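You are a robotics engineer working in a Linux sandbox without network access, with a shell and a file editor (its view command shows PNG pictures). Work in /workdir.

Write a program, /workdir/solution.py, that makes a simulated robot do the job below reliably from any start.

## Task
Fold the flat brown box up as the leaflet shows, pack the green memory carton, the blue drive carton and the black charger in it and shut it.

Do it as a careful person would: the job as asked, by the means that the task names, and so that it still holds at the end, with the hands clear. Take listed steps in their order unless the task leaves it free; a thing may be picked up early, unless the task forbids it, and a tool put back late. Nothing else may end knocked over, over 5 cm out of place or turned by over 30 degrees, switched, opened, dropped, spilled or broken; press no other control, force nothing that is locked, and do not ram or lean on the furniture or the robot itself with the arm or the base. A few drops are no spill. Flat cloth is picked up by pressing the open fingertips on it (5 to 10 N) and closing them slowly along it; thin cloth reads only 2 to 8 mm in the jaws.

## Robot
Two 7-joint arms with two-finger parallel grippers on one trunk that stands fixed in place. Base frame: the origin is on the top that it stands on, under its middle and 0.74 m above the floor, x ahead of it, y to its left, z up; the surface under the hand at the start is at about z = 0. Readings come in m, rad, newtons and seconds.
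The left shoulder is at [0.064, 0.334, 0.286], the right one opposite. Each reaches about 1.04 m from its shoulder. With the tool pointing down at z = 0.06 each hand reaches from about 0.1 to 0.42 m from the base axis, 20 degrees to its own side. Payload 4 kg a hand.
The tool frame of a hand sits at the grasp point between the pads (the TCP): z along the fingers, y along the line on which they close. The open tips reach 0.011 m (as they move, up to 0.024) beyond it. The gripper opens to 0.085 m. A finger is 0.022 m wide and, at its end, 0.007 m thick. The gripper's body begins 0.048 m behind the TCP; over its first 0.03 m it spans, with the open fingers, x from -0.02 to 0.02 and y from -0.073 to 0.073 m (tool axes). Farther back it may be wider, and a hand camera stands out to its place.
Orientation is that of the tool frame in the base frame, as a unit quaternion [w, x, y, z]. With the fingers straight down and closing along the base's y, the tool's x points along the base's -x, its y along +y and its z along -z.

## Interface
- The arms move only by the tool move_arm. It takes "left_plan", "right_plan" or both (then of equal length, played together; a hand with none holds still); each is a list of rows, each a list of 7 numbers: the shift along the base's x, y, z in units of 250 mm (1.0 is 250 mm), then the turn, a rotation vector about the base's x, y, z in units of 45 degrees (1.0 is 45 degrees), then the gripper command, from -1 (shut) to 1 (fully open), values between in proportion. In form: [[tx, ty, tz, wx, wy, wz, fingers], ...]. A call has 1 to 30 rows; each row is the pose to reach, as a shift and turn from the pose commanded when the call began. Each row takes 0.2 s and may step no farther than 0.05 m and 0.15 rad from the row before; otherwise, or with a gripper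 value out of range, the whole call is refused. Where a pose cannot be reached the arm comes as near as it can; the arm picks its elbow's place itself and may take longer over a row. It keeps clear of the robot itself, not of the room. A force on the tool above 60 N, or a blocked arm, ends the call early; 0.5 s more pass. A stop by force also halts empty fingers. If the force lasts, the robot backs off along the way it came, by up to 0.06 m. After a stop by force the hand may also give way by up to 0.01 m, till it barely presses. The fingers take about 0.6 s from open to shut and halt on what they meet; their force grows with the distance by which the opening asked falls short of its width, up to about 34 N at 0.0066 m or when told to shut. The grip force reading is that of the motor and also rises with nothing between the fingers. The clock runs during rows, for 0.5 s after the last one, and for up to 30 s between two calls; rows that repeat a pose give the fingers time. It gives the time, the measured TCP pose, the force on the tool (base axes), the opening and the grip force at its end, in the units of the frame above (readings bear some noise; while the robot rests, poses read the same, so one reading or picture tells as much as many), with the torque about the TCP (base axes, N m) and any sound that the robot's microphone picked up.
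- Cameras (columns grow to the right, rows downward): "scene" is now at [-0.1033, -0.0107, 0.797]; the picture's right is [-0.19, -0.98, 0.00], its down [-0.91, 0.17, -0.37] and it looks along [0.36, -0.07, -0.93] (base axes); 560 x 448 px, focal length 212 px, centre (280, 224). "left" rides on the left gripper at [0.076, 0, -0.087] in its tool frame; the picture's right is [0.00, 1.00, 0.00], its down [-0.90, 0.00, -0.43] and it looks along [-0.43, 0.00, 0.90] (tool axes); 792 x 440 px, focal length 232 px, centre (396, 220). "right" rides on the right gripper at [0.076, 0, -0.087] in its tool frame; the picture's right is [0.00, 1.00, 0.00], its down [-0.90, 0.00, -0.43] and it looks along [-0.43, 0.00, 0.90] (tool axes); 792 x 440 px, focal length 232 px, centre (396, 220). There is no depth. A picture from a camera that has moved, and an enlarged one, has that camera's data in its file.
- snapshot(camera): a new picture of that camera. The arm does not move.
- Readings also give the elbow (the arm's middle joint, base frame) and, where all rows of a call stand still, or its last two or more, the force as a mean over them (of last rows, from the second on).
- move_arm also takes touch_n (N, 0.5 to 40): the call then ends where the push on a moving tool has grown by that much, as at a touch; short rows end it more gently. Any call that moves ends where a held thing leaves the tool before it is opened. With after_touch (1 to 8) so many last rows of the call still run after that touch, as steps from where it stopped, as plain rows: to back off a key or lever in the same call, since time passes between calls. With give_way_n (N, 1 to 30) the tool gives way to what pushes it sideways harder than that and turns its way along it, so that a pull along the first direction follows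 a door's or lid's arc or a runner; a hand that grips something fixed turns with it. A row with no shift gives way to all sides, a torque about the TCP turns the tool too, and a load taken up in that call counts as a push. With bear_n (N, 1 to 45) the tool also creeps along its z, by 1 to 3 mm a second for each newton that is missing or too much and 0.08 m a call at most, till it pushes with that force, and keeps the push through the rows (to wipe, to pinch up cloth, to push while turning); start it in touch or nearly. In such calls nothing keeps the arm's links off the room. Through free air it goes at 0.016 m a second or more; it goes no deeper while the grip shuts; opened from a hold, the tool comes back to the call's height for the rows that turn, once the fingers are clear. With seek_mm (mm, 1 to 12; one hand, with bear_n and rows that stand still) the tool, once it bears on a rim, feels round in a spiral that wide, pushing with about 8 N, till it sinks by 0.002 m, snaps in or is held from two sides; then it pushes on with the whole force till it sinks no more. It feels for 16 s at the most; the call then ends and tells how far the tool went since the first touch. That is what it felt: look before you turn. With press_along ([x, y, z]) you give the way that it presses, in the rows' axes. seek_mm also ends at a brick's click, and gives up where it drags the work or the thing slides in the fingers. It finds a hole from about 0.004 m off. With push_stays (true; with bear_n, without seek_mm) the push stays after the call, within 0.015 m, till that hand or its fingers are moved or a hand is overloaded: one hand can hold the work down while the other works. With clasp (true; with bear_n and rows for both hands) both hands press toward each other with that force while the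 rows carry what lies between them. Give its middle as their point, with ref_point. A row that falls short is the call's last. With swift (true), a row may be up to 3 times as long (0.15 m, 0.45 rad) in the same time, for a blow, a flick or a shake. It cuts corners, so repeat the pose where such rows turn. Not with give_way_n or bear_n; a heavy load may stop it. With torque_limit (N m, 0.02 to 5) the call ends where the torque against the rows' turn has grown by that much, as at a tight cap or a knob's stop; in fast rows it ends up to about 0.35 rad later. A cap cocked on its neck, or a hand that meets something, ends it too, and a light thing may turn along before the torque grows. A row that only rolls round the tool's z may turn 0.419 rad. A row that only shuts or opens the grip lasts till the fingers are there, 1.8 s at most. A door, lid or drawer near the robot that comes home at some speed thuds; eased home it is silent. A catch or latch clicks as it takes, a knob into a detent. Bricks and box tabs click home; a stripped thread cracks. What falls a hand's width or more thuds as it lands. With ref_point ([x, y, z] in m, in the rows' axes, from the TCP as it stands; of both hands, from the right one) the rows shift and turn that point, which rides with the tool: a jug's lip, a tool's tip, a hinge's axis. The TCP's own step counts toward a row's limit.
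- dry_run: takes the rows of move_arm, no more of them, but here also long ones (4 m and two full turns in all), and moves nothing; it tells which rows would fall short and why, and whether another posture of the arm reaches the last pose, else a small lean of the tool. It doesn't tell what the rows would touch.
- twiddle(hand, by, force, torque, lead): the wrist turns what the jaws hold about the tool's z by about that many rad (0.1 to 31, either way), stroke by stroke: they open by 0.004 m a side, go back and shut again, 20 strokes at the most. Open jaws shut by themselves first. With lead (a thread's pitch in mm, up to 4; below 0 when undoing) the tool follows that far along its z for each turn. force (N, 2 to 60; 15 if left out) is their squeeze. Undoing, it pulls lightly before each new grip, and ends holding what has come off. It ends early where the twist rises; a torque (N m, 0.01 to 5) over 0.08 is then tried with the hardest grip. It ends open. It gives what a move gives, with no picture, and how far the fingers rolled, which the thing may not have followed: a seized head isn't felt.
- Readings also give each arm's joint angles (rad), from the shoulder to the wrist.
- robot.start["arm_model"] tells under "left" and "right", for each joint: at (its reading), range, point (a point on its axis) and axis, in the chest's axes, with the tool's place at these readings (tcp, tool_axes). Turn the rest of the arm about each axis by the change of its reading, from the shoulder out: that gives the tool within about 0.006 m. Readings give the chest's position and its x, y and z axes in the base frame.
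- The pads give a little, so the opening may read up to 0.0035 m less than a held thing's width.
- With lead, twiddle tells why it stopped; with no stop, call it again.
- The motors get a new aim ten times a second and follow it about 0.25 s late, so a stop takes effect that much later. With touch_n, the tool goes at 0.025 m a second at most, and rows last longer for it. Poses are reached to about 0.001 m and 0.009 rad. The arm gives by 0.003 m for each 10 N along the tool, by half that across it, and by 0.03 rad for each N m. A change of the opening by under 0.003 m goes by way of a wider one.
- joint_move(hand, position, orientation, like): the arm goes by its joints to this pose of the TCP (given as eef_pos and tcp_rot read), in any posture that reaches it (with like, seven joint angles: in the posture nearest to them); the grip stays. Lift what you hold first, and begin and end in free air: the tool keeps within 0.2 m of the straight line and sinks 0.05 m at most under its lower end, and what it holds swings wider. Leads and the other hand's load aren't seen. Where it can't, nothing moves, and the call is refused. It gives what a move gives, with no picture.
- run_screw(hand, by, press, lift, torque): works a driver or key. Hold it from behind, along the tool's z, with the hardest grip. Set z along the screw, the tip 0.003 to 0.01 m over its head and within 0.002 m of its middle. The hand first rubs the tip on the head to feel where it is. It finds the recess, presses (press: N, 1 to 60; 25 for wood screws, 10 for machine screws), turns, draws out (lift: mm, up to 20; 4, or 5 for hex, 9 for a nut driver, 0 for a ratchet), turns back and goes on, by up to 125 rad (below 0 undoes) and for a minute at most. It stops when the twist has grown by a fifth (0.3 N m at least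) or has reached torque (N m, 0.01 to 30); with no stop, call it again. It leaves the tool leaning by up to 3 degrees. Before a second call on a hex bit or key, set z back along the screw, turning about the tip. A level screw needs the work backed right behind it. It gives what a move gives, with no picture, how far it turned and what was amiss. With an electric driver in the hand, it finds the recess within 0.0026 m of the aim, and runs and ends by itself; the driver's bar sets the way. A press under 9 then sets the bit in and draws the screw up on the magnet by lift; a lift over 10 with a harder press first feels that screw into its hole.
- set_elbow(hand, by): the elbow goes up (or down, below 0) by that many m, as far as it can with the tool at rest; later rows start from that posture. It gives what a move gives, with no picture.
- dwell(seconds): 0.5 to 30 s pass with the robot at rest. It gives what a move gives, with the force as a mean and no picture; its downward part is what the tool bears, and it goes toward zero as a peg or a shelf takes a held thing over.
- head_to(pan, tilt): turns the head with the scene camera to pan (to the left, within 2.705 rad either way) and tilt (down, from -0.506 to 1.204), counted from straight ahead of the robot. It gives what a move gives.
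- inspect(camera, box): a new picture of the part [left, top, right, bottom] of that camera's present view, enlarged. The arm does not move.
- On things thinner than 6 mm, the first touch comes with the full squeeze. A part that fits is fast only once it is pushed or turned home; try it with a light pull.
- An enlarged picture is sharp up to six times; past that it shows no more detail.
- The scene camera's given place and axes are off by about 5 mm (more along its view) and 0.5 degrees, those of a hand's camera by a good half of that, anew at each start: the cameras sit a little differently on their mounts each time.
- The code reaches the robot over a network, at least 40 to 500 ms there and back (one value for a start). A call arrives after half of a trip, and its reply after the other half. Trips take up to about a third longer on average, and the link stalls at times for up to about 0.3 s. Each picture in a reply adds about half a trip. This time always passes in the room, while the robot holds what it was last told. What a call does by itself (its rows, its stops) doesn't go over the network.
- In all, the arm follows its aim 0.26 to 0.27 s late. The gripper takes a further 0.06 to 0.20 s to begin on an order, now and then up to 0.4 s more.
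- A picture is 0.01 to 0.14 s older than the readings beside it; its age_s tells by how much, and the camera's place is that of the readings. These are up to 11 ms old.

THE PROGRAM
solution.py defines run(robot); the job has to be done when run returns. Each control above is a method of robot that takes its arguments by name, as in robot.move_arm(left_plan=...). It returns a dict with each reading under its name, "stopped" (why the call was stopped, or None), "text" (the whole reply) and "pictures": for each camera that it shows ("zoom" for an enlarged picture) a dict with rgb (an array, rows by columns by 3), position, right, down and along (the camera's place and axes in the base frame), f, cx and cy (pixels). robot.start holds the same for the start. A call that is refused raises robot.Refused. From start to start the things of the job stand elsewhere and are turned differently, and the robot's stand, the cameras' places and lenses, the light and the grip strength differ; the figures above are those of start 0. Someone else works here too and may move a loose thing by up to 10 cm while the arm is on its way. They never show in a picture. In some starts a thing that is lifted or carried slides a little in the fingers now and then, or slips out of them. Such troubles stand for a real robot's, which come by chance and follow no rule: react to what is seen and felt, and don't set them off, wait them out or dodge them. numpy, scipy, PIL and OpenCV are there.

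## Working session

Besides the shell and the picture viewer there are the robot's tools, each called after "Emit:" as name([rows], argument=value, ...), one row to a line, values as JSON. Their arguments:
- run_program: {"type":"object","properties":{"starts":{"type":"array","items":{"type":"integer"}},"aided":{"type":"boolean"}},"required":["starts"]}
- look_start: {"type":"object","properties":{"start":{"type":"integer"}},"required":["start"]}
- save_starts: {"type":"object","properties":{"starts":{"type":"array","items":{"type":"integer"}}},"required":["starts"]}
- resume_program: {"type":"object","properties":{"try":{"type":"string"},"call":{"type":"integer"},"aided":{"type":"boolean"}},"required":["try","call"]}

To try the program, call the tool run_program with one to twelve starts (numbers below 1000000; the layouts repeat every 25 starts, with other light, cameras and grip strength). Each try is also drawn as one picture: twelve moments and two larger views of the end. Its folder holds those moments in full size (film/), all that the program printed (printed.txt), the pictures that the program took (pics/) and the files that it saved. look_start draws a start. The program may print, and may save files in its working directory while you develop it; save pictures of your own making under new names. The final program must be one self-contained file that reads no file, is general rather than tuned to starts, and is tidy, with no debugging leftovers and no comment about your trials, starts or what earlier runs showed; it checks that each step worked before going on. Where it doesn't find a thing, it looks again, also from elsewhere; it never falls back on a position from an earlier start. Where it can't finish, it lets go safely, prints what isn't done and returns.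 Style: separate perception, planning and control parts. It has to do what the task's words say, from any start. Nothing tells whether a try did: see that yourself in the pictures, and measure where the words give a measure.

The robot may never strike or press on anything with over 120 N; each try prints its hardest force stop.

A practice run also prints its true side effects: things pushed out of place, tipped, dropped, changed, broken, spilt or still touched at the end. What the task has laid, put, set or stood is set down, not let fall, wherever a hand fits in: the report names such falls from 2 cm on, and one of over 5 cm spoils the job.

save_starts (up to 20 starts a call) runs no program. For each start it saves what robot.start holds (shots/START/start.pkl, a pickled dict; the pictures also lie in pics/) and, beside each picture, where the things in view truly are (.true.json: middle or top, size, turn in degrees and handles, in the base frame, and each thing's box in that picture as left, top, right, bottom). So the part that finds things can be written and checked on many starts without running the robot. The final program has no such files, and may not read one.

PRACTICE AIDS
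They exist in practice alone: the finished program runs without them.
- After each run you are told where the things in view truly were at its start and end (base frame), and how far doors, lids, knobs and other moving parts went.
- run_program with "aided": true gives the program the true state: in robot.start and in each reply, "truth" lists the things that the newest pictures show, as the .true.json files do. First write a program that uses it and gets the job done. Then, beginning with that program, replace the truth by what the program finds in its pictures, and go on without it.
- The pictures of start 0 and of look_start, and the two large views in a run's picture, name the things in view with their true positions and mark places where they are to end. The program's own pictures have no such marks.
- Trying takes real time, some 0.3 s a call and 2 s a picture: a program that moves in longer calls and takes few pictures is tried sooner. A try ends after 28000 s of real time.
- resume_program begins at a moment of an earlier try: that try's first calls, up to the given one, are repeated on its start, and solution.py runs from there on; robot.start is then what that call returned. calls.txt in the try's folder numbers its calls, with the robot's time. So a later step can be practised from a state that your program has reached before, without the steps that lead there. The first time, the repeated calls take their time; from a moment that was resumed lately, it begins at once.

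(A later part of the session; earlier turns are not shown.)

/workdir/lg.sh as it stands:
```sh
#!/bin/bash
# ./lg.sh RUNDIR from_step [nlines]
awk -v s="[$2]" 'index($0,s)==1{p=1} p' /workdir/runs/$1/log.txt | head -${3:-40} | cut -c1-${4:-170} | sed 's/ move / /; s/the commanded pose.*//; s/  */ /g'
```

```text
truly, parts that move: flat brown box inner wall turns from 90 (shut) to 0 (open) degrees: -0 at the start, -6.5 to 110.9 on the way, 106.7 at the end; flat brown box wall top turns from 90 (shut) to 0 (open) degrees: -0 at the start, -0 to 98.4 on the way, 72 at the end; flat brown box front wall turns from 90 (shut) to 0 (open) degrees: -0 at the start, -0.2 to 98.8 on the way, 89.7 at the end; flat brown box left front ear turns from 90 (shut) to 0 (open) degrees: -0 at the start, -5 to 147 on the way, 89.6 at the end; flat brown box right front ear turns from 90 (shut) to 0 (open) degrees: -0 at the start, -5.3 to 147.3 on the way, 89.6 at the end; flat brown box left side turns from 90 (shut) to 0 (open) degrees: 0 at the start, 0 to 136.9 on the way, 89.1 at the end; flat brown box left back ear turns from 90 (shut) to 0 (open) degrees: 0 at the start, -5 to 152.1 on the way, 87.7 at the end; flat brown box left lid wing turns from 90 (shut) to 0 (open) degrees: 0 at the start, 0 to 1 on the way, 1 at the end
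roll the inner wall over and latch it: the inner wall has slipped up between the fingers
roll the inner wall over and latch it: a move was stopped: stopped in row 4 (left hand): the held thing left the tool; the commanded pose is now the measured one
roll the inner wall over and latch it: the tabs did not click home
fold up the back wall: the tray has fallen back
fold up the back wall: the box has moved
fold up the back wall: the box has moved
fold up the back wall: the box has moved
fold up the back wall: the box has moved
fold up the back wall: the box has moved
FAILED at 11

start 116: the program ran to its end; ended at 117 s after 65 calls; force stops 0; side effects: none; picture: runs/064_start116/film.png
truly, at the start (base frame, m): flat brown box middle [0.248, -0.078, 0.002], turned 62.0 degrees; green memory carton middle [0.166, -0.291, 0.009], turned -49.0 degrees; flat brown box inside top [0.247, -0.077, 0.003], turned 62.0 degrees; blue drive carton middle [0.009, -0.194, 0.009], turned -44.0 degrees; black charger middle [0.197, 0.227, 0.012], turned 13.0 degrees; flat brown box right front ear middle [0.387, -0.011, 0.002], turned to -0.0 degrees (shut 90.0, open 0.0); flat brown box inner wall middle [0.373, -0.143, 0.002], turned to -0.0 degrees (shut 90.0, open 0.0); flat brown box wall top middle [0.35, -0.131, 0.002], turned to -0.0 degrees (shut 90.0, open 0.0); flat brown box right side middle [0.306, 0.032, 0.002], turned to 0.0 degrees (shut 90.0, open 0.0); flat brown box front wall middle [0.327, -0.119, 0.002], turned to -0.0 degrees (shut 90.0, open 0.0); flat brown box left front ear middle [0.272, -0.231, 0.002], turned to -0.0 degrees (shut 90.0, open 0.0); flat brown box right back ear middle [0.227, 0.073, 0.002], turned to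 0.0 degrees (shut 90.0, open 0.0)
truly, at the end (base frame, m): flat brown box middle [0.248, -0.078, 0.002], turned 62.0 degrees; green memory carton middle [0.289, -0.377, 0.009], turned -90.0 degrees; flat brown box inside top [0.247, -0.077, 0.003], turned 62.0 degrees; blue drive carton middle [0.079, -0.244, 0.009], turned -92.0 degrees; black charger middle [0.301, 0.308, 0.012], turned 90.0 degrees; flat brown box left front ear middle [0.272, -0.231, 0.002], turned to -0.0 degrees (shut 90.0, open 0.0); flat brown box inner wall middle [0.373, -0.143, 0.002], turned to -0.0 degrees (shut 90.0, open 0.0); flat brown box wall top middle [0.35, -0.131, 0.002], turned to -0.0 degrees (shut 90.0, open 0.0); flat brown box front wall middle [0.327, -0.119, 0.002], turned to -0.0 degrees (shut 90.0, open 0.0); flat brown box left side middle [0.191, -0.188, 0.002], turned to 0.0 degrees (shut 90.0, open 0.0); flat brown box right back ear middle [0.227, 0.073, 0.002], turned to 0.0 degrees (shut 90.0, open 0.0); flat brown box right side middle [0.306, 0.032, 0.002], turned to 0.0 degrees (shut 90.0, open 0.0); flat brown box right front ear middle [0.387, -0.011, 0.002], turned to -0.0 degrees (shut 90.0, open 0.0); flat brown box right lid wing middle [0.145, 0.104, 0.002], turned to 0.0 degrees (shut 90.0, open 0.0); flat brown box left back ear middle [0.112, -0.147, 0.002], turned to 0.0 degrees (shut 90.0, open 0.0); flat brown box back wall middle [0.169, -0.037, 0.002], turned to -0.0 degrees (shut 90.0, open 0.0)
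truly, parts that move: flat brown box right front ear turns from 90 (shut) to 0 (open) degrees: -0 at the start, -0 to -0 on the way, -0 at the end; flat brown box inner wall turns from 90 (shut) to 0 (open) degrees: -0 at the start, -0 to -0 on the way, -0 at the end; flat brown box wall top turns from 90 (shut) to 0 (open) degrees: -0 at the start, -0 to -0 on the way, -0 at the end; flat brown box right side turns from 90 (shut) to 0 (open) degrees: 0 at the start, 0 to 0 on the way, 0 at the end; flat brown box front wall turns from 90 (shut) to 0 (open) degrees: -0 at the start, -0 to -0 on the way, -0 at the end; flat brown box left front ear turns from 90 (shut) to 0 (open) degrees: -0 at the start, -0 to -0 on the way, -0 at the end; flat brown box right back ear turns from 90 (shut) to 0 (open) degrees: 0 at the start, 0 to 0 on the way, 0 at the end; flat brown box left side turns from 90 (shut) to 0 (open) degrees: 0 at the start, 0 to 0 on the way, 0 at the end
clear the bench: a move was stopped: stopped in row 15 (right hand): the held thing left the tool; the commanded pose is now the measured one
clear the bench: no way to reach the blue drive carton
clear the bench: no way to reach the blue drive carton
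clear the bench: no way to reach the blue drive carton
clear the bench: no way to reach the blue drive carton
clear the bench: no way to reach the blue drive carton
FAILED at 2

start 117: the program ran to its end; ended at 89 s after 43 calls; force stops 0; side effects: none; picture: runs/064_start117/film.png
truly, at the start (base frame, m): flat brown box middle [0.207, 0.038, 0.002], turned 69.0 degrees; green memory carton middle [0.157, -0.302, 0.009], turned -159.0 degrees; flat brown box inside top [0.205, 0.039, 0.003], turned 69.0 degrees; blue drive carton middle [0.088, -0.147, 0.009], turned -3.0 degrees; black charger middle [0.227, 0.266, 0.012], turned -150.0 degrees; flat brown box right front ear middle [0.337, 0.12, 0.002], turned to -0.0 degrees (shut 90.0, open 0.0); flat brown box inner wall middle [0.338, -0.013, 0.002], turned to -0.0 degrees (shut 90.0, open 0.0); flat brown box wall top middle [0.314, -0.004, 0.002], turned to -0.0 degrees (shut 90.0, open 0.0); flat brown box front wall middle [0.29, 0.006, 0.002], turned to -0.0 degrees (shut 90.0, open 0.0); flat brown box right side middle [0.252, 0.154, 0.002], turned to 0.0 degrees (shut 90.0, open 0.0); flat brown box right back ear middle [0.169, 0.186, 0.002], turned to 0.0 degrees (shut 90.0, open 0.0); flat brown box left front ear middle [0.247, -0.111, 0.002], turned to -0.0 degrees (shut 90.0, open 0.0); flat brown box back wall middle [0.124, 0.071, 0.002], turned to -0.0 degrees (shut 90.0, open 0.0); flat brown box left side middle [0.161, -0.077, 0.002], turned to 0.0 degrees (shut 90.0, open 0.0)
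truly, at the end (base frame, m): flat brown box middle [0.207, 0.038, 0.002], turned 69.0 degrees; green memory carton middle [0.157, -0.302, 0.009], turned -159.0 degrees; flat brown box inside top [0.205, 0.039, 0.003], turned 69.0 degrees; blue drive carton middle [0.088, -0.147, 0.009], turned -3.0 degrees; black charger middle [0.303, 0.308, 0.012], turned -90.0 degrees; flat brown box right front ear middle [0.337, 0.12, 0.002], turned to -0.0 degrees (shut 90.0, open 0.0); flat brown box right side middle [0.252, 0.154, 0.002], turned to 0.0 degrees (shut 90.0, open 0.0); flat brown box left front ear middle [0.247, -0.111, 0.002], turned to -0.0 degrees (shut 90.0, open 0.0); flat brown box right back ear middle [0.169, 0.186, 0.002], turned to 0.0 degrees (shut 90.0, open 0.0); flat brown box inner wall middle [0.338, -0.013, 0.002], turned to -0.0 degrees (shut 90.0, open 0.0); flat brown box front wall middle [0.29, 0.006, 0.002], turned to -0.0 degrees (shut 90.0, open 0.0); flat brown box wall top middle [0.314, -0.004, 0.002], turned to -0.0 degrees (shut 90.0, open 0.0); flat brown box left side middle [0.161, -0.077, 0.002], turned to 0.0 degrees (shut 90.0, open 0.0); flat brown box right lid wing middle [0.084, 0.209, 0.002], turned to 0.0 degrees (shut 90.0, open 0.0); flat brown box back wall middle [0.124, 0.071, 0.002], turned to -0.0 degrees (shut 90.0, open 0.0); screw rack middle [0.19, -0.555, 0.007], turned 90.0 degrees
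truly, parts that move: flat brown box right front ear turns from 90 (shut) to 0 (open) degrees: -0 at the start, -0 to -0 on the way, -0 at the end; flat brown box inner wall turns from 90 (shut) to 0 (open) degrees: -0 at the start, -0 to -0 on the way, -0 at the end; flat brown box wall top turns from 90 (shut) to 0 (open) degrees: -0 at the start, -0 to -0 on the way, -0 at the end; flat brown box front wall turns from 90 (shut) to 0 (open) degrees: -0 at the start, -0 to -0 on the way, -0 at the end; flat brown box right side turns from 90 (shut) to 0 (open) degrees: 0 at the start, 0 to 0 on the way, 0 at the end; flat brown box right back ear turns from 90 (shut) to 0 (open) degrees: 0 at the start, 0 to 0 on the way, 0 at the end; flat brown box left front ear turns from 90 (shut) to 0 (open) degrees: -0 at the start, -0 to -0 on the way, -0 at the end; flat brown box back wall turns from 90 (shut) to 0 (open) degrees: -0 at the start, -0 to -0 on the way, -0 at the end
clear the bench: no way to reach the green memory carton
clear the bench: no way to reach the green memory carton
clear the bench: no way to reach the green memory carton
clear the bench: no way to reach the green memory carton
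clear the bench: no way to reach the green memory carton
clear the bench: no way to reach the green memory carton
FAILED at 2

start 119: the program ran to its end; ended at 866 s after 417 calls; force stops 1, the hardest at 60 N; side effects: none; picture: runs/064_start119/film.png
truly, at the start (base frame, m): flat brown box middle [0.146, 0.041, 0.002], turned 89.0 degrees; green memory carton middle [0.097, -0.185, 0.009], turned 50.0 degrees; flat brown box inside top [0.145, 0.041, 0.003], turned 89.0 degrees; blue drive carton middle [0.257, -0.29, 0.009], turned 169.0 degrees; black charger middle [0.191, 0.255, 0.012], turned -80.0 degrees; flat brown box inner wall middle [0.287, 0.039, 0.002], turned to 0.0 degrees (shut 90.0, open 0.0); flat brown box wall top middle [0.261, 0.039, 0.002], turned to -0.0 degrees (shut 90.0, open 0.0); flat brown box right front ear middle [0.24, 0.164, 0.002], turned to -0.0 degrees (shut 90.0, open 0.0); flat brown box front wall middle [0.236, 0.04, 0.002], turned to -0.0 degrees (shut 90.0, open 0.0); flat brown box left front ear middle [0.236, -0.084, 0.002], turned to -0.0 degrees (shut 90.0, open 0.0); flat brown box right side middle [0.148, 0.165, 0.002], turned to 0.0 degrees (shut 90.0, open 0.0)
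truly, at the end (base frame, m): flat brown box middle [0.247, -0.122, 0.002], turned -1.0 degrees; green memory carton middle [0.277, -0.447, 0.009], turned -92.0 degrees; flat brown box inside top [0.247, -0.12, 0.004], turned -1.0 degrees; blue drive carton middle [0.279, -0.376, 0.009], turned 90.0 degrees; black charger middle [0.282, 0.36, 0.012], turned -90.0 degrees; flat brown box wall top middle [0.247, -0.186, 0.047], turned to 84.3 degrees (shut 90.0, open 0.0); flat brown box front wall middle [0.247, -0.189, 0.024], turned to 89.4 degrees (shut 90.0, open 0.0); flat brown box inner wall middle [0.247, -0.182, 0.025], turned to 94.8 degrees (shut 90.0, open 0.0); flat brown box right side middle [0.349, -0.123, 0.025], turned to 88.9 degrees (shut 90.0, open 0.0); flat brown box lid flap middle [0.25, 0.127, 0.034], turned to 0.3 degrees (shut 90.0, open 0.0); flat brown box right back ear middle [0.325, -0.055, 0.026], turned to 80.2 degrees (shut 90.0, open 0.0); flat brown box right lid wing middle [0.363, 0.051, 0.017], turned to 1.2 degrees (shut 90.0, open 0.0); flat brown box lid middle [0.249, 0.05, 0.016], turned to 15.0 degrees (shut 90.0, open 0.0); flat brown box left side middle [0.146, -0.121, 0.025], turned to 89.1 degrees (shut 90.0, open 0.0); flat brown box back wall middle [0.249, -0.033, 0.002], turned to -2.1 degrees (shut 90.0, open 0.0); flat brown box left back ear middle [0.172, -0.056, 0.026], turned to 85.4 degrees (shut 90.0, open 0.0)
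truly, parts that move: flat brown box inner wall turns from 90 (shut) to 0 (open) degrees: 0 at the start, -6 to 109.7 on the way, 94.8 at the end; flat brown box wall top turns from 90 (shut) to 0 (open) degrees: -0 at the start, -0 to 95.7 on the way, 84.3 at the end; flat brown box right front ear turns from 90 (shut) to 0 (open) degrees: -0 at the start, -2 to 149.7 on the way, 89.6 at the end; flat brown box front wall turns from 90 (shut) to 0 (open) degrees: -0 at the start, -0.1 to 98 on the way, 89.4 at the end; flat brown box left front ear turns from 90 (shut) to 0 (open) degrees: -0 at the start, -4.5 to 148.6 on the way, 89.6 at the end; flat brown box right side turns from 90 (shut) to 0 (open) degrees: 0 at the start, 0 to 135.3 on the way, 88.9 at the end; flat brown box left side turns from 90 (shut) to 0 (open) degrees: 0 at the start, 0 to 136.6 on the way, 89.1 at the end; flat brown box right back ear turns from 90 (shut) to 0 (open) degrees: 0 at the start, -2 to 148.6 on the way, 80.2 at the end
fold up the left side: the left side stands at 12 degrees
fold in the left back ear: the left hand did not find the card where it meant to hold it
roll the inner wall over and latch it: the inner wall has slipped up between the fingers
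fold up the back wall: a move was stopped: stopped in row 1 (left hand): the force on the tool passed its limit at 60 N (the readings are from after the stop); the commanded pose is now the measured one
fold up the back wall: the box has moved
fold up the back wall: the box has moved
fold up the back wall: the box has moved
fold up the back wall: the box has moved
fold up the back wall: the box has moved
FAILED at 11

start 121: the program ran to its end; ended at 887 s after 460 calls; force stops 0; side effects: none; picture: runs/064_start121/film.png
truly, at the start (base frame, m): flat brown box middle [0.226, -0.075, 0.002], turned 86.0 degrees; green memory carton middle [0.286, -0.289, 0.009], turned 174.0 degrees; flat brown box inside top [0.224, -0.075, 0.003], turned 86.0 degrees; blue drive carton middle [0.186, -0.314, 0.009], turned 177.0 degrees; black charger middle [0.243, 0.182, 0.012], turned -90.0 degrees; flat brown box right front ear middle [0.326, 0.042, 0.002], turned to -0.0 degrees (shut 90.0, open 0.0); flat brown box inner wall middle [0.366, -0.085, 0.002], turned to 0.0 degrees (shut 90.0, open 0.0); flat brown box wall top middle [0.341, -0.083, 0.002], turned to -0.0 degrees (shut 90.0, open 0.0); flat brown box front wall middle [0.315, -0.081, 0.002], turned to -0.0 degrees (shut 90.0, open 0.0); flat brown box right side middle [0.235, 0.049, 0.002], turned to 0.0 degrees (shut 90.0, open 0.0); flat brown box left front ear middle [0.309, -0.205, 0.002], turned to -0.0 degrees (shut 90.0, open 0.0); flat brown box right back ear middle [0.146, 0.055, 0.002], turned to 0.0 degrees (shut 90.0, open 0.0); flat brown box back wall middle [0.137, -0.069, 0.002], turned to -0.0 degrees (shut 90.0, open 0.0); flat brown box left side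 middle [0.217, -0.199, 0.002], turned to 0.0 degrees (shut 90.0, open 0.0); flat brown box left back ear middle [0.129, -0.192, 0.002], turned to 0.0 degrees (shut 90.0, open 0.0); flat brown box right lid wing middle [0.058, 0.051, 0.002], turned to 0.0 degrees (shut 90.0, open 0.0)
truly, at the end (base frame, m): flat brown box middle [0.243, -0.039, 0.002], turned 2.0 degrees; green memory carton middle [0.3, -0.376, 0.009], turned 90.0 degrees; flat brown box inside top [0.243, -0.037, 0.003], turned 2.0 degrees; blue drive carton middle [0.289, -0.444, 0.009], turned 91.0 degrees; black charger middle [0.303, 0.358, 0.012], turned -90.0 degrees; flat brown box right lid wing middle [0.351, 0.141, 0.002], turned to 0.0 degrees (shut 90.0, open 0.0); flat brown box lid flap middle [0.235, 0.214, 0.002], turned to -0.0 degrees (shut 90.0, open 0.0); flat brown box wall top middle [0.245, -0.128, 0.044], turned to 33.6 degrees (shut 90.0, open 0.0); flat brown box right front ear middle [0.321, -0.101, 0.028], turned to 87.4 degrees (shut 90.0, open 0.0); flat brown box inner wall middle [0.245, -0.107, 0.053], turned to 72.1 degrees (shut 90.0, open 0.0); flat brown box front wall middle [0.245, -0.117, 0.021], turned to 59.0 degrees (shut 90.0, open 0.0); flat brown box lid middle [0.237, 0.134, 0.002], turned to -0.1 degrees (shut 90.0, open 0.0); flat brown box right back ear middle [0.321, 0.035, 0.027], turned to 71.8 degrees (shut 90.0, open 0.0); flat brown box right side middle [0.347, -0.036, 0.024], turned to 81.6 degrees (shut 90.0, open 0.0); flat brown box left front ear middle [0.167, -0.106, 0.029], turned to 87.3 degrees (shut 90.0, open 0.0); flat brown box back wall middle [0.24, 0.05, 0.002], turned to 0.1 degrees (shut 90.0, open 0.0)
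truly, parts that move: flat brown box right front ear turns from 90 (shut) to 0 (open) degrees: -0 at the start, -5.2 to 150 on the way, 87.4 at the end; flat brown box inner wall turns from 90 (shut) to 0 (open) degrees: 0 at the start, -0.1 to 123.4 on the way, 72.1 at the end; flat brown box wall top turns from 90 (shut) to 0 (open) degrees: -0 at the start, -0 to 59.9 on the way, 33.6 at the end; flat brown box front wall turns from 90 (shut) to 0 (open) degrees: -0 at the start, -0.3 to 106.2 on the way, 59 at the end; flat brown box right side turns from 90 (shut) to 0 (open) degrees: 0 at the start, 0 to 137 on the way, 81.6 at the end; flat brown box left front ear turns from 90 (shut) to 0 (open) degrees: -0 at the start, -1.1 to 149.1 on the way, 87.3 at the end; flat brown box right back ear turns from 90 (shut) to 0 (open) degrees: 0 at the start, -5.2 to 153.2 on the way, 71.8 at the end; flat brown box back wall turns from 90 (shut) to 0 (open) degrees: -0 at the start, -0.1 to 1.6 on the way, 0.1 at the end
roll the inner wall over and latch it: the inner wall has slipped up between the fingers
roll the inner wall over and latch it: the inner wall has slipped up between the fingers
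roll the inner wall over and latch it: the tabs did not click home
roll the inner wall over and latch it: the inner wall has slipped up between the fingers
roll the inner wall over and latch it: the tabs did not click home
roll the inner wall over and latch it: the tabs did not click home
FAILED at 10

start 122: the program ran to its end; ended at 926 s after 454 calls; force stops 0; side effects: none; picture: runs/064_start122/film.png
truly, at the start (base frame, m): flat brown box middle [0.211, 0.015, 0.002], turned 73.0 degrees; green memory carton middle [0.271, -0.278, 0.009], turned 142.0 degrees; flat brown box inside top [0.21, 0.016, 0.003], turned 73.0 degrees; blue drive carton middle [0.16, -0.238, 0.009], turned -175.0 degrees; black charger middle [0.145, 0.209, 0.012], turned 90.0 degrees; flat brown box right front ear middle [0.335, 0.107, 0.002], turned to 0.0 degrees (shut 90.0, open 0.0); flat brown box inner wall middle [0.346, -0.025, 0.002], turned to -0.0 degrees (shut 90.0, open 0.0); flat brown box wall top middle [0.321, -0.018, 0.002], turned to -0.0 degrees (shut 90.0, open 0.0); flat brown box front wall middle [0.297, -0.011, 0.002], turned to -0.0 degrees (shut 90.0, open 0.0); flat brown box right side middle [0.247, 0.134, 0.002], turned to 0.0 degrees (shut 90.0, open 0.0); flat brown box left front ear middle [0.263, -0.13, 0.002], turned to -0.0 degrees (shut 90.0, open 0.0); flat brown box right back ear middle [0.162, 0.16, 0.002], turned to 0.0 degrees (shut 90.0, open 0.0); flat brown box back wall middle [0.126, 0.041, 0.002], turned to -0.0 degrees (shut 90.0, open 0.0); flat brown box left side middle [0.175, -0.103, 0.002], turned to 0.0 degrees (shut 90.0, open 0.0); screw rack middle [0.24, -0.605, 0.007], turned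 90.0 degrees
truly, at the end (base frame, m): flat brown box middle [0.248, -0.107, 0.046], turned -1.0 degrees; green memory carton middle [0.299, -0.376, 0.009], turned 90.0 degrees; flat brown box inside top [0.248, -0.104, 0.046], turned -1.0 degrees; blue drive carton middle [0.291, -0.444, 0.009], turned 90.0 degrees; black charger middle [0.304, 0.359, 0.012], turned 90.0 degrees; flat brown box front wall middle [0.247, -0.142, 0.107], turned to 89.4 degrees (shut 90.0, open 0.0); flat brown box wall top middle [0.247, -0.124, 0.122], turned to 84.5 degrees (shut 90.0, open 0.0); flat brown box inner wall middle [0.247, -0.136, 0.103], turned to 94.5 degrees (shut 90.0, open 0.0); flat brown box right side middle [0.349, -0.094, 0.063], turned to 90.4 degrees (shut 90.0, open 0.0); flat brown box lid flap middle [0.253, 0.128, 0.019], turned to 1.0 degrees (shut 90.0, open 0.0); flat brown box right back ear middle [0.325, -0.045, 0.019], turned to 86.5 degrees (shut 90.0, open 0.0); flat brown box right lid wing middle [0.365, 0.05, 0.01], turned to 1.1 degrees (shut 90.0, open 0.0); flat brown box left side middle [0.146, -0.09, 0.063], turned to 88.9 degrees (shut 90.0, open 0.0); flat brown box lid middle [0.251, 0.049, 0.009], turned to 6.9 degrees (shut 90.0, open 0.0); flat brown box back wall middle [0.249, -0.034, 0.002], turned to 41.4 degrees (shut 90.0, open 0.0); flat brown box left back ear middle [0.172, -0.042, 0.02], turned to 87.5 degrees (shut 90.0, open 0.0)
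truly, parts that move: flat brown box right front ear turns from 90 (shut) to 0 (open) degrees: 0 at the start, -7.2 to 147.4 on the way, 89.6 at the end; flat brown box inner wall turns from 90 (shut) to 0 (open) degrees: -0 at the start, -6 to 108.3 on the way, 94.5 at the end; flat brown box wall top turns from 90 (shut) to 0 (open) degrees: -0 at the start, -0 to 99 on the way, 84.5 at the end; flat brown box front wall turns from 90 (shut) to 0 (open) degrees: -0 at the start, -0.3 to 95.5 on the way, 89.4 at the end; flat brown box right side turns from 90 (shut) to 0 (open) degrees: 0 at the start, 0 to 137.9 on the way, 90.4 at the end; flat brown box left front ear turns from 90 (shut) to 0 (open) degrees: -0 at the start, -4.2 to 148.6 on the way, 89.6 at the end; flat brown box right back ear turns from 90 (shut) to 0 (open) degrees: 0 at the start, -7.2 to 148.8 on the way, 86.5 at the end; flat brown box back wall turns from 90 (shut) to 0 (open) degrees: -0 at the start, -8.4 to 49.1 on the way, 41.4 at the end
clear the bench: the green memory carton does not lie as it did
roll the inner wall over and latch it: the inner wall has slipped up between the fingers
fold up the back wall: the back wall stands at -0 degrees
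fold up the back wall: the box has moved
fold up the back wall: the box has moved
fold up the back wall: the box has moved
fold the right lid wing: the box has moved
fold the right lid wing: the box has moved
fold the right lid wing: the box has moved
fold the right lid wing: the box has moved
fold the right lid wing: the box has moved
fold the right lid wing: the box has moved
FAILED at 12

start 123: the program ran to its end; ended at 116 s after 56 calls; force stops 0; side effects: none; picture: runs/064_start123/film.png
truly, at the start (base frame, m): flat brown box middle [0.21, -0.06, 0.002], turned 79.0 degrees; green memory carton middle [0.32, -0.363, 0.009], turned 100.0 degrees; flat brown box inside top [0.209, -0.06, 0.003], turned 79.0 degrees; blue drive carton middle [0.106, -0.227, 0.009], turned -110.0 degrees; black charger middle [0.153, 0.234, 0.012], turned 75.0 degrees; flat brown box right front ear middle [0.325, 0.043, 0.002], turned to -0.0 degrees (shut 90.0, open 0.0); flat brown box inner wall middle [0.348, -0.088, 0.002], turned to 0.0 degrees (shut 90.0, open 0.0); flat brown box wall top middle [0.323, -0.083, 0.002], turned to -0.0 degrees (shut 90.0, open 0.0); flat brown box front wall middle [0.298, -0.078, 0.002], turned to -0.0 degrees (shut 90.0, open 0.0); flat brown box right side middle [0.235, 0.062, 0.002], turned to 0.0 degrees (shut 90.0, open 0.0); flat brown box left front ear middle [0.276, -0.2, 0.002], turned to -0.0 degrees (shut 90.0, open 0.0); flat brown box right back ear middle [0.148, 0.079, 0.002], turned to 0.0 degrees (shut 90.0, open 0.0); flat brown box back wall middle [0.123, -0.042, 0.002], turned to -0.0 degrees (shut 90.0, open 0.0); flat brown box left side middle [0.186, -0.182, 0.002], turned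 to 0.0 degrees (shut 90.0, open 0.0); screw rack middle [0.24, -0.605, 0.007], turned 90.0 degrees; flat brown box right lid wing middle [0.06, 0.086, 0.002], turned to 0.0 degrees (shut 90.0, open 0.0)
truly, at the end (base frame, m): flat brown box middle [0.21, -0.06, 0.002], turned 79.0 degrees; green memory carton middle [0.299, -0.377, 0.009], turned 90.0 degrees; flat brown box inside top [0.209, -0.06, 0.003], turned 79.0 degrees; blue drive carton middle [0.106, -0.227, 0.009], turned -110.0 degrees; black charger middle [0.288, 0.307, 0.012], turned 91.0 degrees; flat brown box left front ear middle [0.276, -0.2, 0.002], turned to -0.0 degrees (shut 90.0, open 0.0); flat brown box inner wall middle [0.348, -0.088, 0.002], turned to 0.0 degrees (shut 90.0, open 0.0); flat brown box wall top middle [0.323, -0.083, 0.002], turned to -0.0 degrees (shut 90.0, open 0.0); flat brown box left side middle [0.186, -0.182, 0.002], turned to 0.0 degrees (shut 90.0, open 0.0); flat brown box front wall middle [0.298, -0.078, 0.002], turned to -0.0 degrees (shut 90.0, open 0.0); flat brown box right front ear middle [0.325, 0.043, 0.002], turned to -0.0 degrees (shut 90.0, open 0.0); flat brown box right side middle [0.235, 0.062, 0.002], turned to 0.0 degrees (shut 90.0, open 0.0); flat brown box left back ear middle [0.099, -0.164, 0.002], turned to 0.0 degrees (shut 90.0, open 0.0); flat brown box right back ear middle [0.148, 0.079, 0.002], turned to 0.0 degrees (shut 90.0, open 0.0); flat brown box back wall middle [0.123, -0.042, 0.002], turned to -0.0 degrees (shut 90.0, open 0.0); flat brown box right lid wing middle [0.06, 0.086, 0.002], turned to 0.0 degrees (shut 90.0, open 0.0)
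truly, parts that move: flat brown box right front ear turns from 90 (shut) to 0 (open) degrees: -0 at the start, -0 to -0 on the way, -0 at the end; flat brown box inner wall turns from 90 (shut) to 0 (open) degrees: 0 at the start, 0 to 0 on the way, 0 at the end; flat brown box wall top turns from 90 (shut) to 0 (open) degrees: -0 at the start, -0 to -0 on the way, -0 at the end; flat brown box front wall turns from 90 (shut) to 0 (open) degrees: -0 at the start, -0 to -0 on the way, -0 at the end; flat brown box right side turns from 90 (shut) to 0 (open) degrees: 0 at the start, 0 to 0 on the way, 0 at the end; flat brown box left front ear turns from 90 (shut) to 0 (open) degrees: -0 at the start, -0 to -0 on the way, -0 at the end; flat brown box right back ear turns from 90 (shut) to 0 (open) degrees: 0 at the start, 0 to 0 on the way, 0 at the end; flat brown box back wall turns from 90 (shut) to 0 (open) degrees: -0 at the start, -0 to -0 on the way, -0 at the end
clear the bench: no way to reach the blue drive carton
clear the bench: no way to reach the blue drive carton
clear the bench: no way to reach the blue drive carton
clear the bench: no way to reach the blue drive carton
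clear the bench: no way to reach the blue drive carton
clear the bench: no way to reach the blue drive carton
FAILED at 2

start 124: the program ran to its end; ended at 858 s after 383 calls; force stops 0; side effects: none; picture: runs/064_start124/film.png
truly, at the start (base frame, m): flat brown box middle [0.23, -0.005, 0.002], turned 66.0 degrees; green memory carton middle [0.208, -0.256, 0.009], turned -42.0 degrees; flat brown box inside top [0.228, -0.005, 0.003], turned 66.0 degrees; blue drive carton middle [0.041, -0.156, 0.009], turned -31.0 degrees; black charger middle [0.178, 0.257, 0.012], turned -73.0 degrees; flat brown box right front ear middle [0.364, 0.072, 0.002], turned to -0.0 degrees (shut 90.0, open 0.0); flat brown box right side middle [0.28, 0.109, 0.002], turned to 0.0 degrees (shut 90.0, open 0.0); flat brown box inner wall middle [0.359, -0.062, 0.002], turned to -0.0 degrees (shut 90.0, open 0.0); flat brown box wall top middle [0.335, -0.051, 0.002], turned to -0.0 degrees (shut 90.0, open 0.0); flat brown box front wall middle [0.312, -0.041, 0.002], turned to -0.0 degrees (shut 90.0, open 0.0); flat brown box left front ear middle [0.264, -0.156, 0.002], turned to -0.0 degrees (shut 90.0, open 0.0); flat brown box right back ear middle [0.198, 0.144, 0.002], turned to 0.0 degrees (shut 90.0, open 0.0); flat brown box back wall middle [0.148, 0.031, 0.002], turned to -0.0 degrees (shut 90.0, open 0.0); flat brown box left side middle [0.18, -0.119, 0.002], turned to 0.0 degrees (shut 90.0, open 0.0); flat brown box right lid wing middle [0.114, 0.17, 0.002], turned to 0.0 degrees (shut 90.0, open 0.0); screw rack middle [0.19, -0.555, 0.007], turned 90.0 degrees
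truly, at the end (base frame, m): flat brown box middle [0.247, -0.119, 0.002], turned 0.0 degrees; green memory carton middle [0.3, -0.378, 0.009], turned -90.0 degrees; flat brown box inside top [0.247, -0.117, 0.003], turned 0.0 degrees; blue drive carton middle [0.299, -0.446, 0.009], turned -90.0 degrees; black charger middle [0.281, 0.367, 0.012], turned -90.0 degrees; flat brown box wall top middle [0.246, -0.182, 0.047], turned to 78.5 degrees (shut 90.0, open 0.0); flat brown box front wall middle [0.246, -0.185, 0.024], turned to 89.5 degrees (shut 90.0, open 0.0); flat brown box inner wall middle [0.246, -0.178, 0.026], turned to 100.4 degrees (shut 90.0, open 0.0); flat brown box right side middle [0.349, -0.119, 0.024], turned to 88.5 degrees (shut 90.0, open 0.0); flat brown box lid flap middle [0.248, 0.128, 0.045], turned to 0.5 degrees (shut 90.0, open 0.0); flat brown box right lid wing middle [0.361, 0.054, 0.023], turned to 1.4 degrees (shut 90.0, open 0.0); flat brown box right back ear middle [0.324, -0.053, 0.025], turned to 84.4 degrees (shut 90.0, open 0.0); flat brown box lid middle [0.248, 0.052, 0.022], turned to 14.0 degrees (shut 90.0, open 0.0); flat brown box left side middle [0.145, -0.118, 0.024], turned to 88.9 degrees (shut 90.0, open 0.0); flat brown box back wall middle [0.247, -0.029, 0.003], turned to 2.9 degrees (shut 90.0, open 0.0); flat brown box left back ear middle [0.17, -0.053, 0.024], turned to 85.0 degrees (shut 90.0, open 0.0)
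truly, parts that move: flat brown box right front ear turns from 90 (shut) to 0 (open) degrees: -0 at the start, -3.2 to 147.9 on the way, 89.9 at the end; flat brown box right side turns from 90 (shut) to 0 (open) degrees: 0 at the start, 0 to 136 on the way, 88.5 at the end; flat brown box inner wall turns from 90 (shut) to 0 (open) degrees: -0 at the start, -7.3 to 109.2 on the way, 100.4 at the end; flat brown box wall top turns from 90 (shut) to 0 (open) degrees: -0 at the start, -0 to 96.4 on the way, 78.5 at the end; flat brown box front wall turns from 90 (shut) to 0 (open) degrees: -0 at the start, -0.3 to 97.3 on the way, 89.5 at the end; flat brown box left front ear turns from 90 (shut) to 0 (open) degrees: -0 at the start, -0.8 to 146.8 on the way, 89.6 at the end; flat brown box right back ear turns from 90 (shut) to 0 (open) degrees: 0 at the start, -3.2 to 149.8 on the way, 84.4 at the end; flat brown box back wall turns from 90 (shut) to 0 (open) degrees: -0 at the start, -4.1 to 41.9 on the way, 2.9 at the end
roll the inner wall over and latch it: the inner wall has slipped up between the fingers
fold up the back wall: the back wall stands at 0 degrees
fold up the back wall: the box has moved
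fold up the back wall: the box has moved
fold up the back wall: the box has moved
fold up the back wall: the box has moved
fold up the back wall: the box has moved
FAILED at 11
```

```bash
cd /workdir; ./lg.sh 064_start124 11 42 200; echo; ./lg.sh 062_start104 11 24 200
```

```text
[11] #303 t696 r619 fold up the back wall
304 slide_by_pinch:1736 r[243,-103,105] F[1,0,0] g40.3 | [0.237, -0.038] 0.0 
307 slide_by_pinch:1738 r[245,-100,45] F[0,1,1] g40.3 | [0.237, -0.038] 0.0 
308 slide_by_pinch:1740 r[245,-100,45] F[0,0,1] g9.8 | [0.237, -0.036] 0.0 
309 slide_by_pinch:1741 r[258,-180,45] F[-2,1,4] g9.8 | [0.249, -0.117] 0.0 
310 slide_by_pinch:1742 r[258,-181,45] F[0,0,0] g40.3 | [0.249, -0.118] 0.0 
311 slide_by_pinch:1743 r[257,-181,104] F[1,0,0] g40.3 | [0.249, -0.118] 0.0 
312 look:1508 r[360,-269,209] F[0,0,1] g0.0 | [0.249, -0.118] 0.0 
 #315 look (250,-118,0.3) err 1.2,0.3,0.3 rbe 87/71
316 hold:1779 l[171,93,39] F[0,0,-1] g0.2 | [0.249, -0.118] 0.0 
317 hold:1779 l[174,95,27] F[0,-1,1] g0.2 stopped in row 6 (left hand): the force on the tool changed by as much | [0.249, -0.118] 0.0 
318 hold:1779 l[174,95,26] F[-1,4,17] g0.2 | [0.249, -0.118] 0.0 
321 pinch_tray:1968 r[353,-182,76] F[-1,0,0] g39.9 | [0.249, -0.118] 0.0 
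322 pinch_tray:1969 r[350,-132,38] F[1,0,0] g39.9 | [0.249, -0.118] 0.0 
323 pinch_tray:1970 r[351,-132,38] F[1,0,0] g2.9 | [0.249, -0.118] 0.0 rs=90
324 fold_back_wall:1987 r[354,-15,96] F[-2,-15,38] g3.2 | [0.253, -0.063] 2.0 rs=88 iw=99 wt=80 rbe=74 bw=17 rlw=2 l=47
325 dwel fold_back_wall:1988 l[173,96,26] F[-3,4,27] g0.2 r[354,-16,83] F[3,-12,10] g3.2 | [0.253, -0.063] 2.0 iw=100 wt=78 rbe=84 bw=42 lbe=85 l=29
326 fold_back_wall:1989 r[348,-74,87] F[-4,6,-6] g3.2 | [0.247, -0.107] 0.0 bw=-4 l=26 llw=2
327 release_tray:1973 r[348,-74,87] F[1,0,0] g39.7 | [0.247, -0.114] 0.0 bw=5 l=12
328 release_tray:1974 r[351,-82,144] F[0,0,0] g39.7 | [0.247, -0.114] 0.0 
329 fold_back_wall:1991 l[171,95,77] F[0,0,-1] g0.2 | [0.247, -0.119] 0.0 l=14
330 look:1508 l[362,269,209] F[1,0,0] g0.2 r[359,-271,210] F[0,0,0] g0.0 | [0.247, -0.119] 0.0 
 #333 look (248,-117,0.4) wt 93/78 iw 90/100 bw 0/4 rfe 73/90
 #336 look (248,-117,0.4) wt 93/78 iw 90/100 bw 0/4 rfe 73/90
337 hold:1779 l[173,92,41] F[1,-1,0] g0.2 | [0.247, -0.117] 0.0 
338 hold:1779 l[171,95,27] F[-1,2,2] g0.2 stopped in row 7 (left hand): the force on the tool changed by as much | [0.247, -0.114] 0.0 
339 hold:1779 l[171,95,26] F[-1,2,17] g0.2 | [0.247, -0.114] 0.0 
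342 let_go:1598 l[171,95,68] F[0,0,1] g0.2 | [0.247, -0.119] 0.0 
343 let_go:1603 l[358,271,208] F[0,0,0] g0.2 | [0.247, -0.119] 0.0 
 #346 look (248,-118,0.1) wt 93/78 iw 90/100 bw -0/4 rfe 73/90
347 hold:1779 l[176,92,41] F[-1,1,1] g0.2 | [0.247, -0.117] 0.0 
348 hold:1779 l[174,94,27] F[-1,0,2] g0.2 stopped in row 6 (left hand): the force on the tool changed by as much | [0.247, -0.114] 0.0 
349 hold:1779 l[174,94,26] F[-1,2,16] g0.2 | [0.247, -0.114] 0.0 
352 let_go:1598 l[173,94,67] F[0,0,-1] g0.2 | [0.247, -0.119] 0.0 
353 let_go:1603 l[359,272,210] F[1,1,0] g0.2 | [0.247, -0.119] 0.0 
 #356 look (248,-118,-0.2) wt 93/78 iw 90/100 bw -0/3 rfe 73/90
357 hold:1779 l[175,93,41] F[0,0,0] g0.2 | [0.247, -0.117] 0.0 
358 hold:1779 l[174,94,27] F[1,0,0] g0.2 stopped in row 7 (left hand): the force on the tool changed by as much | [0.247, -0.114] 0.0 
359 hold:1779 l[174,94,26] F[1,2,17] g0.2 | [0.247, -0.114] 0.0 
362 let_go:1598 l[174,95,68] F[0,0,0] g0.2 | [0.247, -0.119] 0.0 
363 let_go:1603 l[360,270,210] F[0,0,-1] g0.2 | [0.247, -0.119] 0.0 
 #366 look (248,-118,-0.3) wt 93/78 iw 90/100 bw -0/3 rfe 73/90

[11] #255 t571 r479 fold up the back wall
256 slide_by_pinch:1532 r[247,-105,107] F[-1,-1,0] g40.1 | [0.242, -0.041] 0.0 
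259 slide_by_pinch:1534 r[251,-105,46] F[1,0,0] g40.1 | [0.242, -0.041] 0.0 
260 slide_by_pinch:1536 r[251,-105,46] F[1,-1,0] g9.8 | [0.242, -0.042] 0.0 wt=87
261 slide_by_pinch:1537 r[259,-184,46] F[0,0,5] g9.8 | [0.249, -0.12] 0.0 
262 slide_by_pinch:1538 r[259,-184,46] F[0,0,0] g39.6 | [0.249, -0.121] 0.0 
263 slide_by_pinch:1539 r[260,-182,107] F[-1,0,0] g39.6 | [0.249, -0.121] 0.0 
264 look:1353 r[358,-274,208] F[0,0,0] g0.0 | [0.249, -0.121] 0.0 
 #267 look (250,-120,-0.4) err 0.6,0.9,-0.4
268 hold:1575 l[176,93,39] F[0,0,0] g0.0 | [0.249, -0.121] 0.0 
269 hold:1575 l[175,92,27] F[0,0,1] g0.0 stopped in row 6 (left hand): the force on the tool changed by as much | [0.249, -0.121] 0.0 
270 hold:1575 l[175,92,26] F[-3,0,17] g0.0 | [0.249, -0.121] 0.0 
273 pinch_tray:1771 r[350,-186,76] F[0,0,0] g39.9 | [0.249, -0.121] 0.0 
274 pinch_tray:1772 r[352,-136,40] F[0,0,0] g39.9 | [0.249, -0.121] 0.0 
275 pinch_tray:1773 r[352,-136,40] F[-1,-1,1] g3.0 | [0.25, -0.121] 0.0 
276 fold_back_wall:1791 r[354,-18,86] F[1,-4,3] g3.0 | [0.253, -0.058] 1.0 rbe=89
277 dwel fold_back_wall:1792 l[176,92,26] F[-3,2,26] g0.0 r[355,-17,86] F[0,-4,2] g3.0 | [0.253, -0.057] 1.0 lbe=89
278 fold_back_wall:1793 r[354,-73,90] F[4,0,7] g3.0 | [0.253, -0.094] 1.0 lbe=87 bw=52
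279 release_tray:1776 r[354,-73,90] F[0,1,0] g40.2 | [0.253, -0.102] 1.0 bw=43
280 release_tray:1777 r[349,-80,139] F[-1,0,-1] g40.2 | [0.253, -0.102] 1.0 
281 fold_back_wall:1795 l[176,92,77] F[0,0,0] g0.0 | [0.253, -0.102] 1.0 
282 look:1353 l[360,270,212] F[0,0,1] g0.0 r[358,-269,205] F[0,0,1] g0.1 | [0.253, -0.102] 1.0 
 #285 look (253,-119,0.3) bw 42/43 tilt 43
286 dwel l[360,270,212] F[0,0,0] g0.0 r[358,-269,205] F[0,0,0] g0.1 | [0.253, -0.102] 1.0 
```

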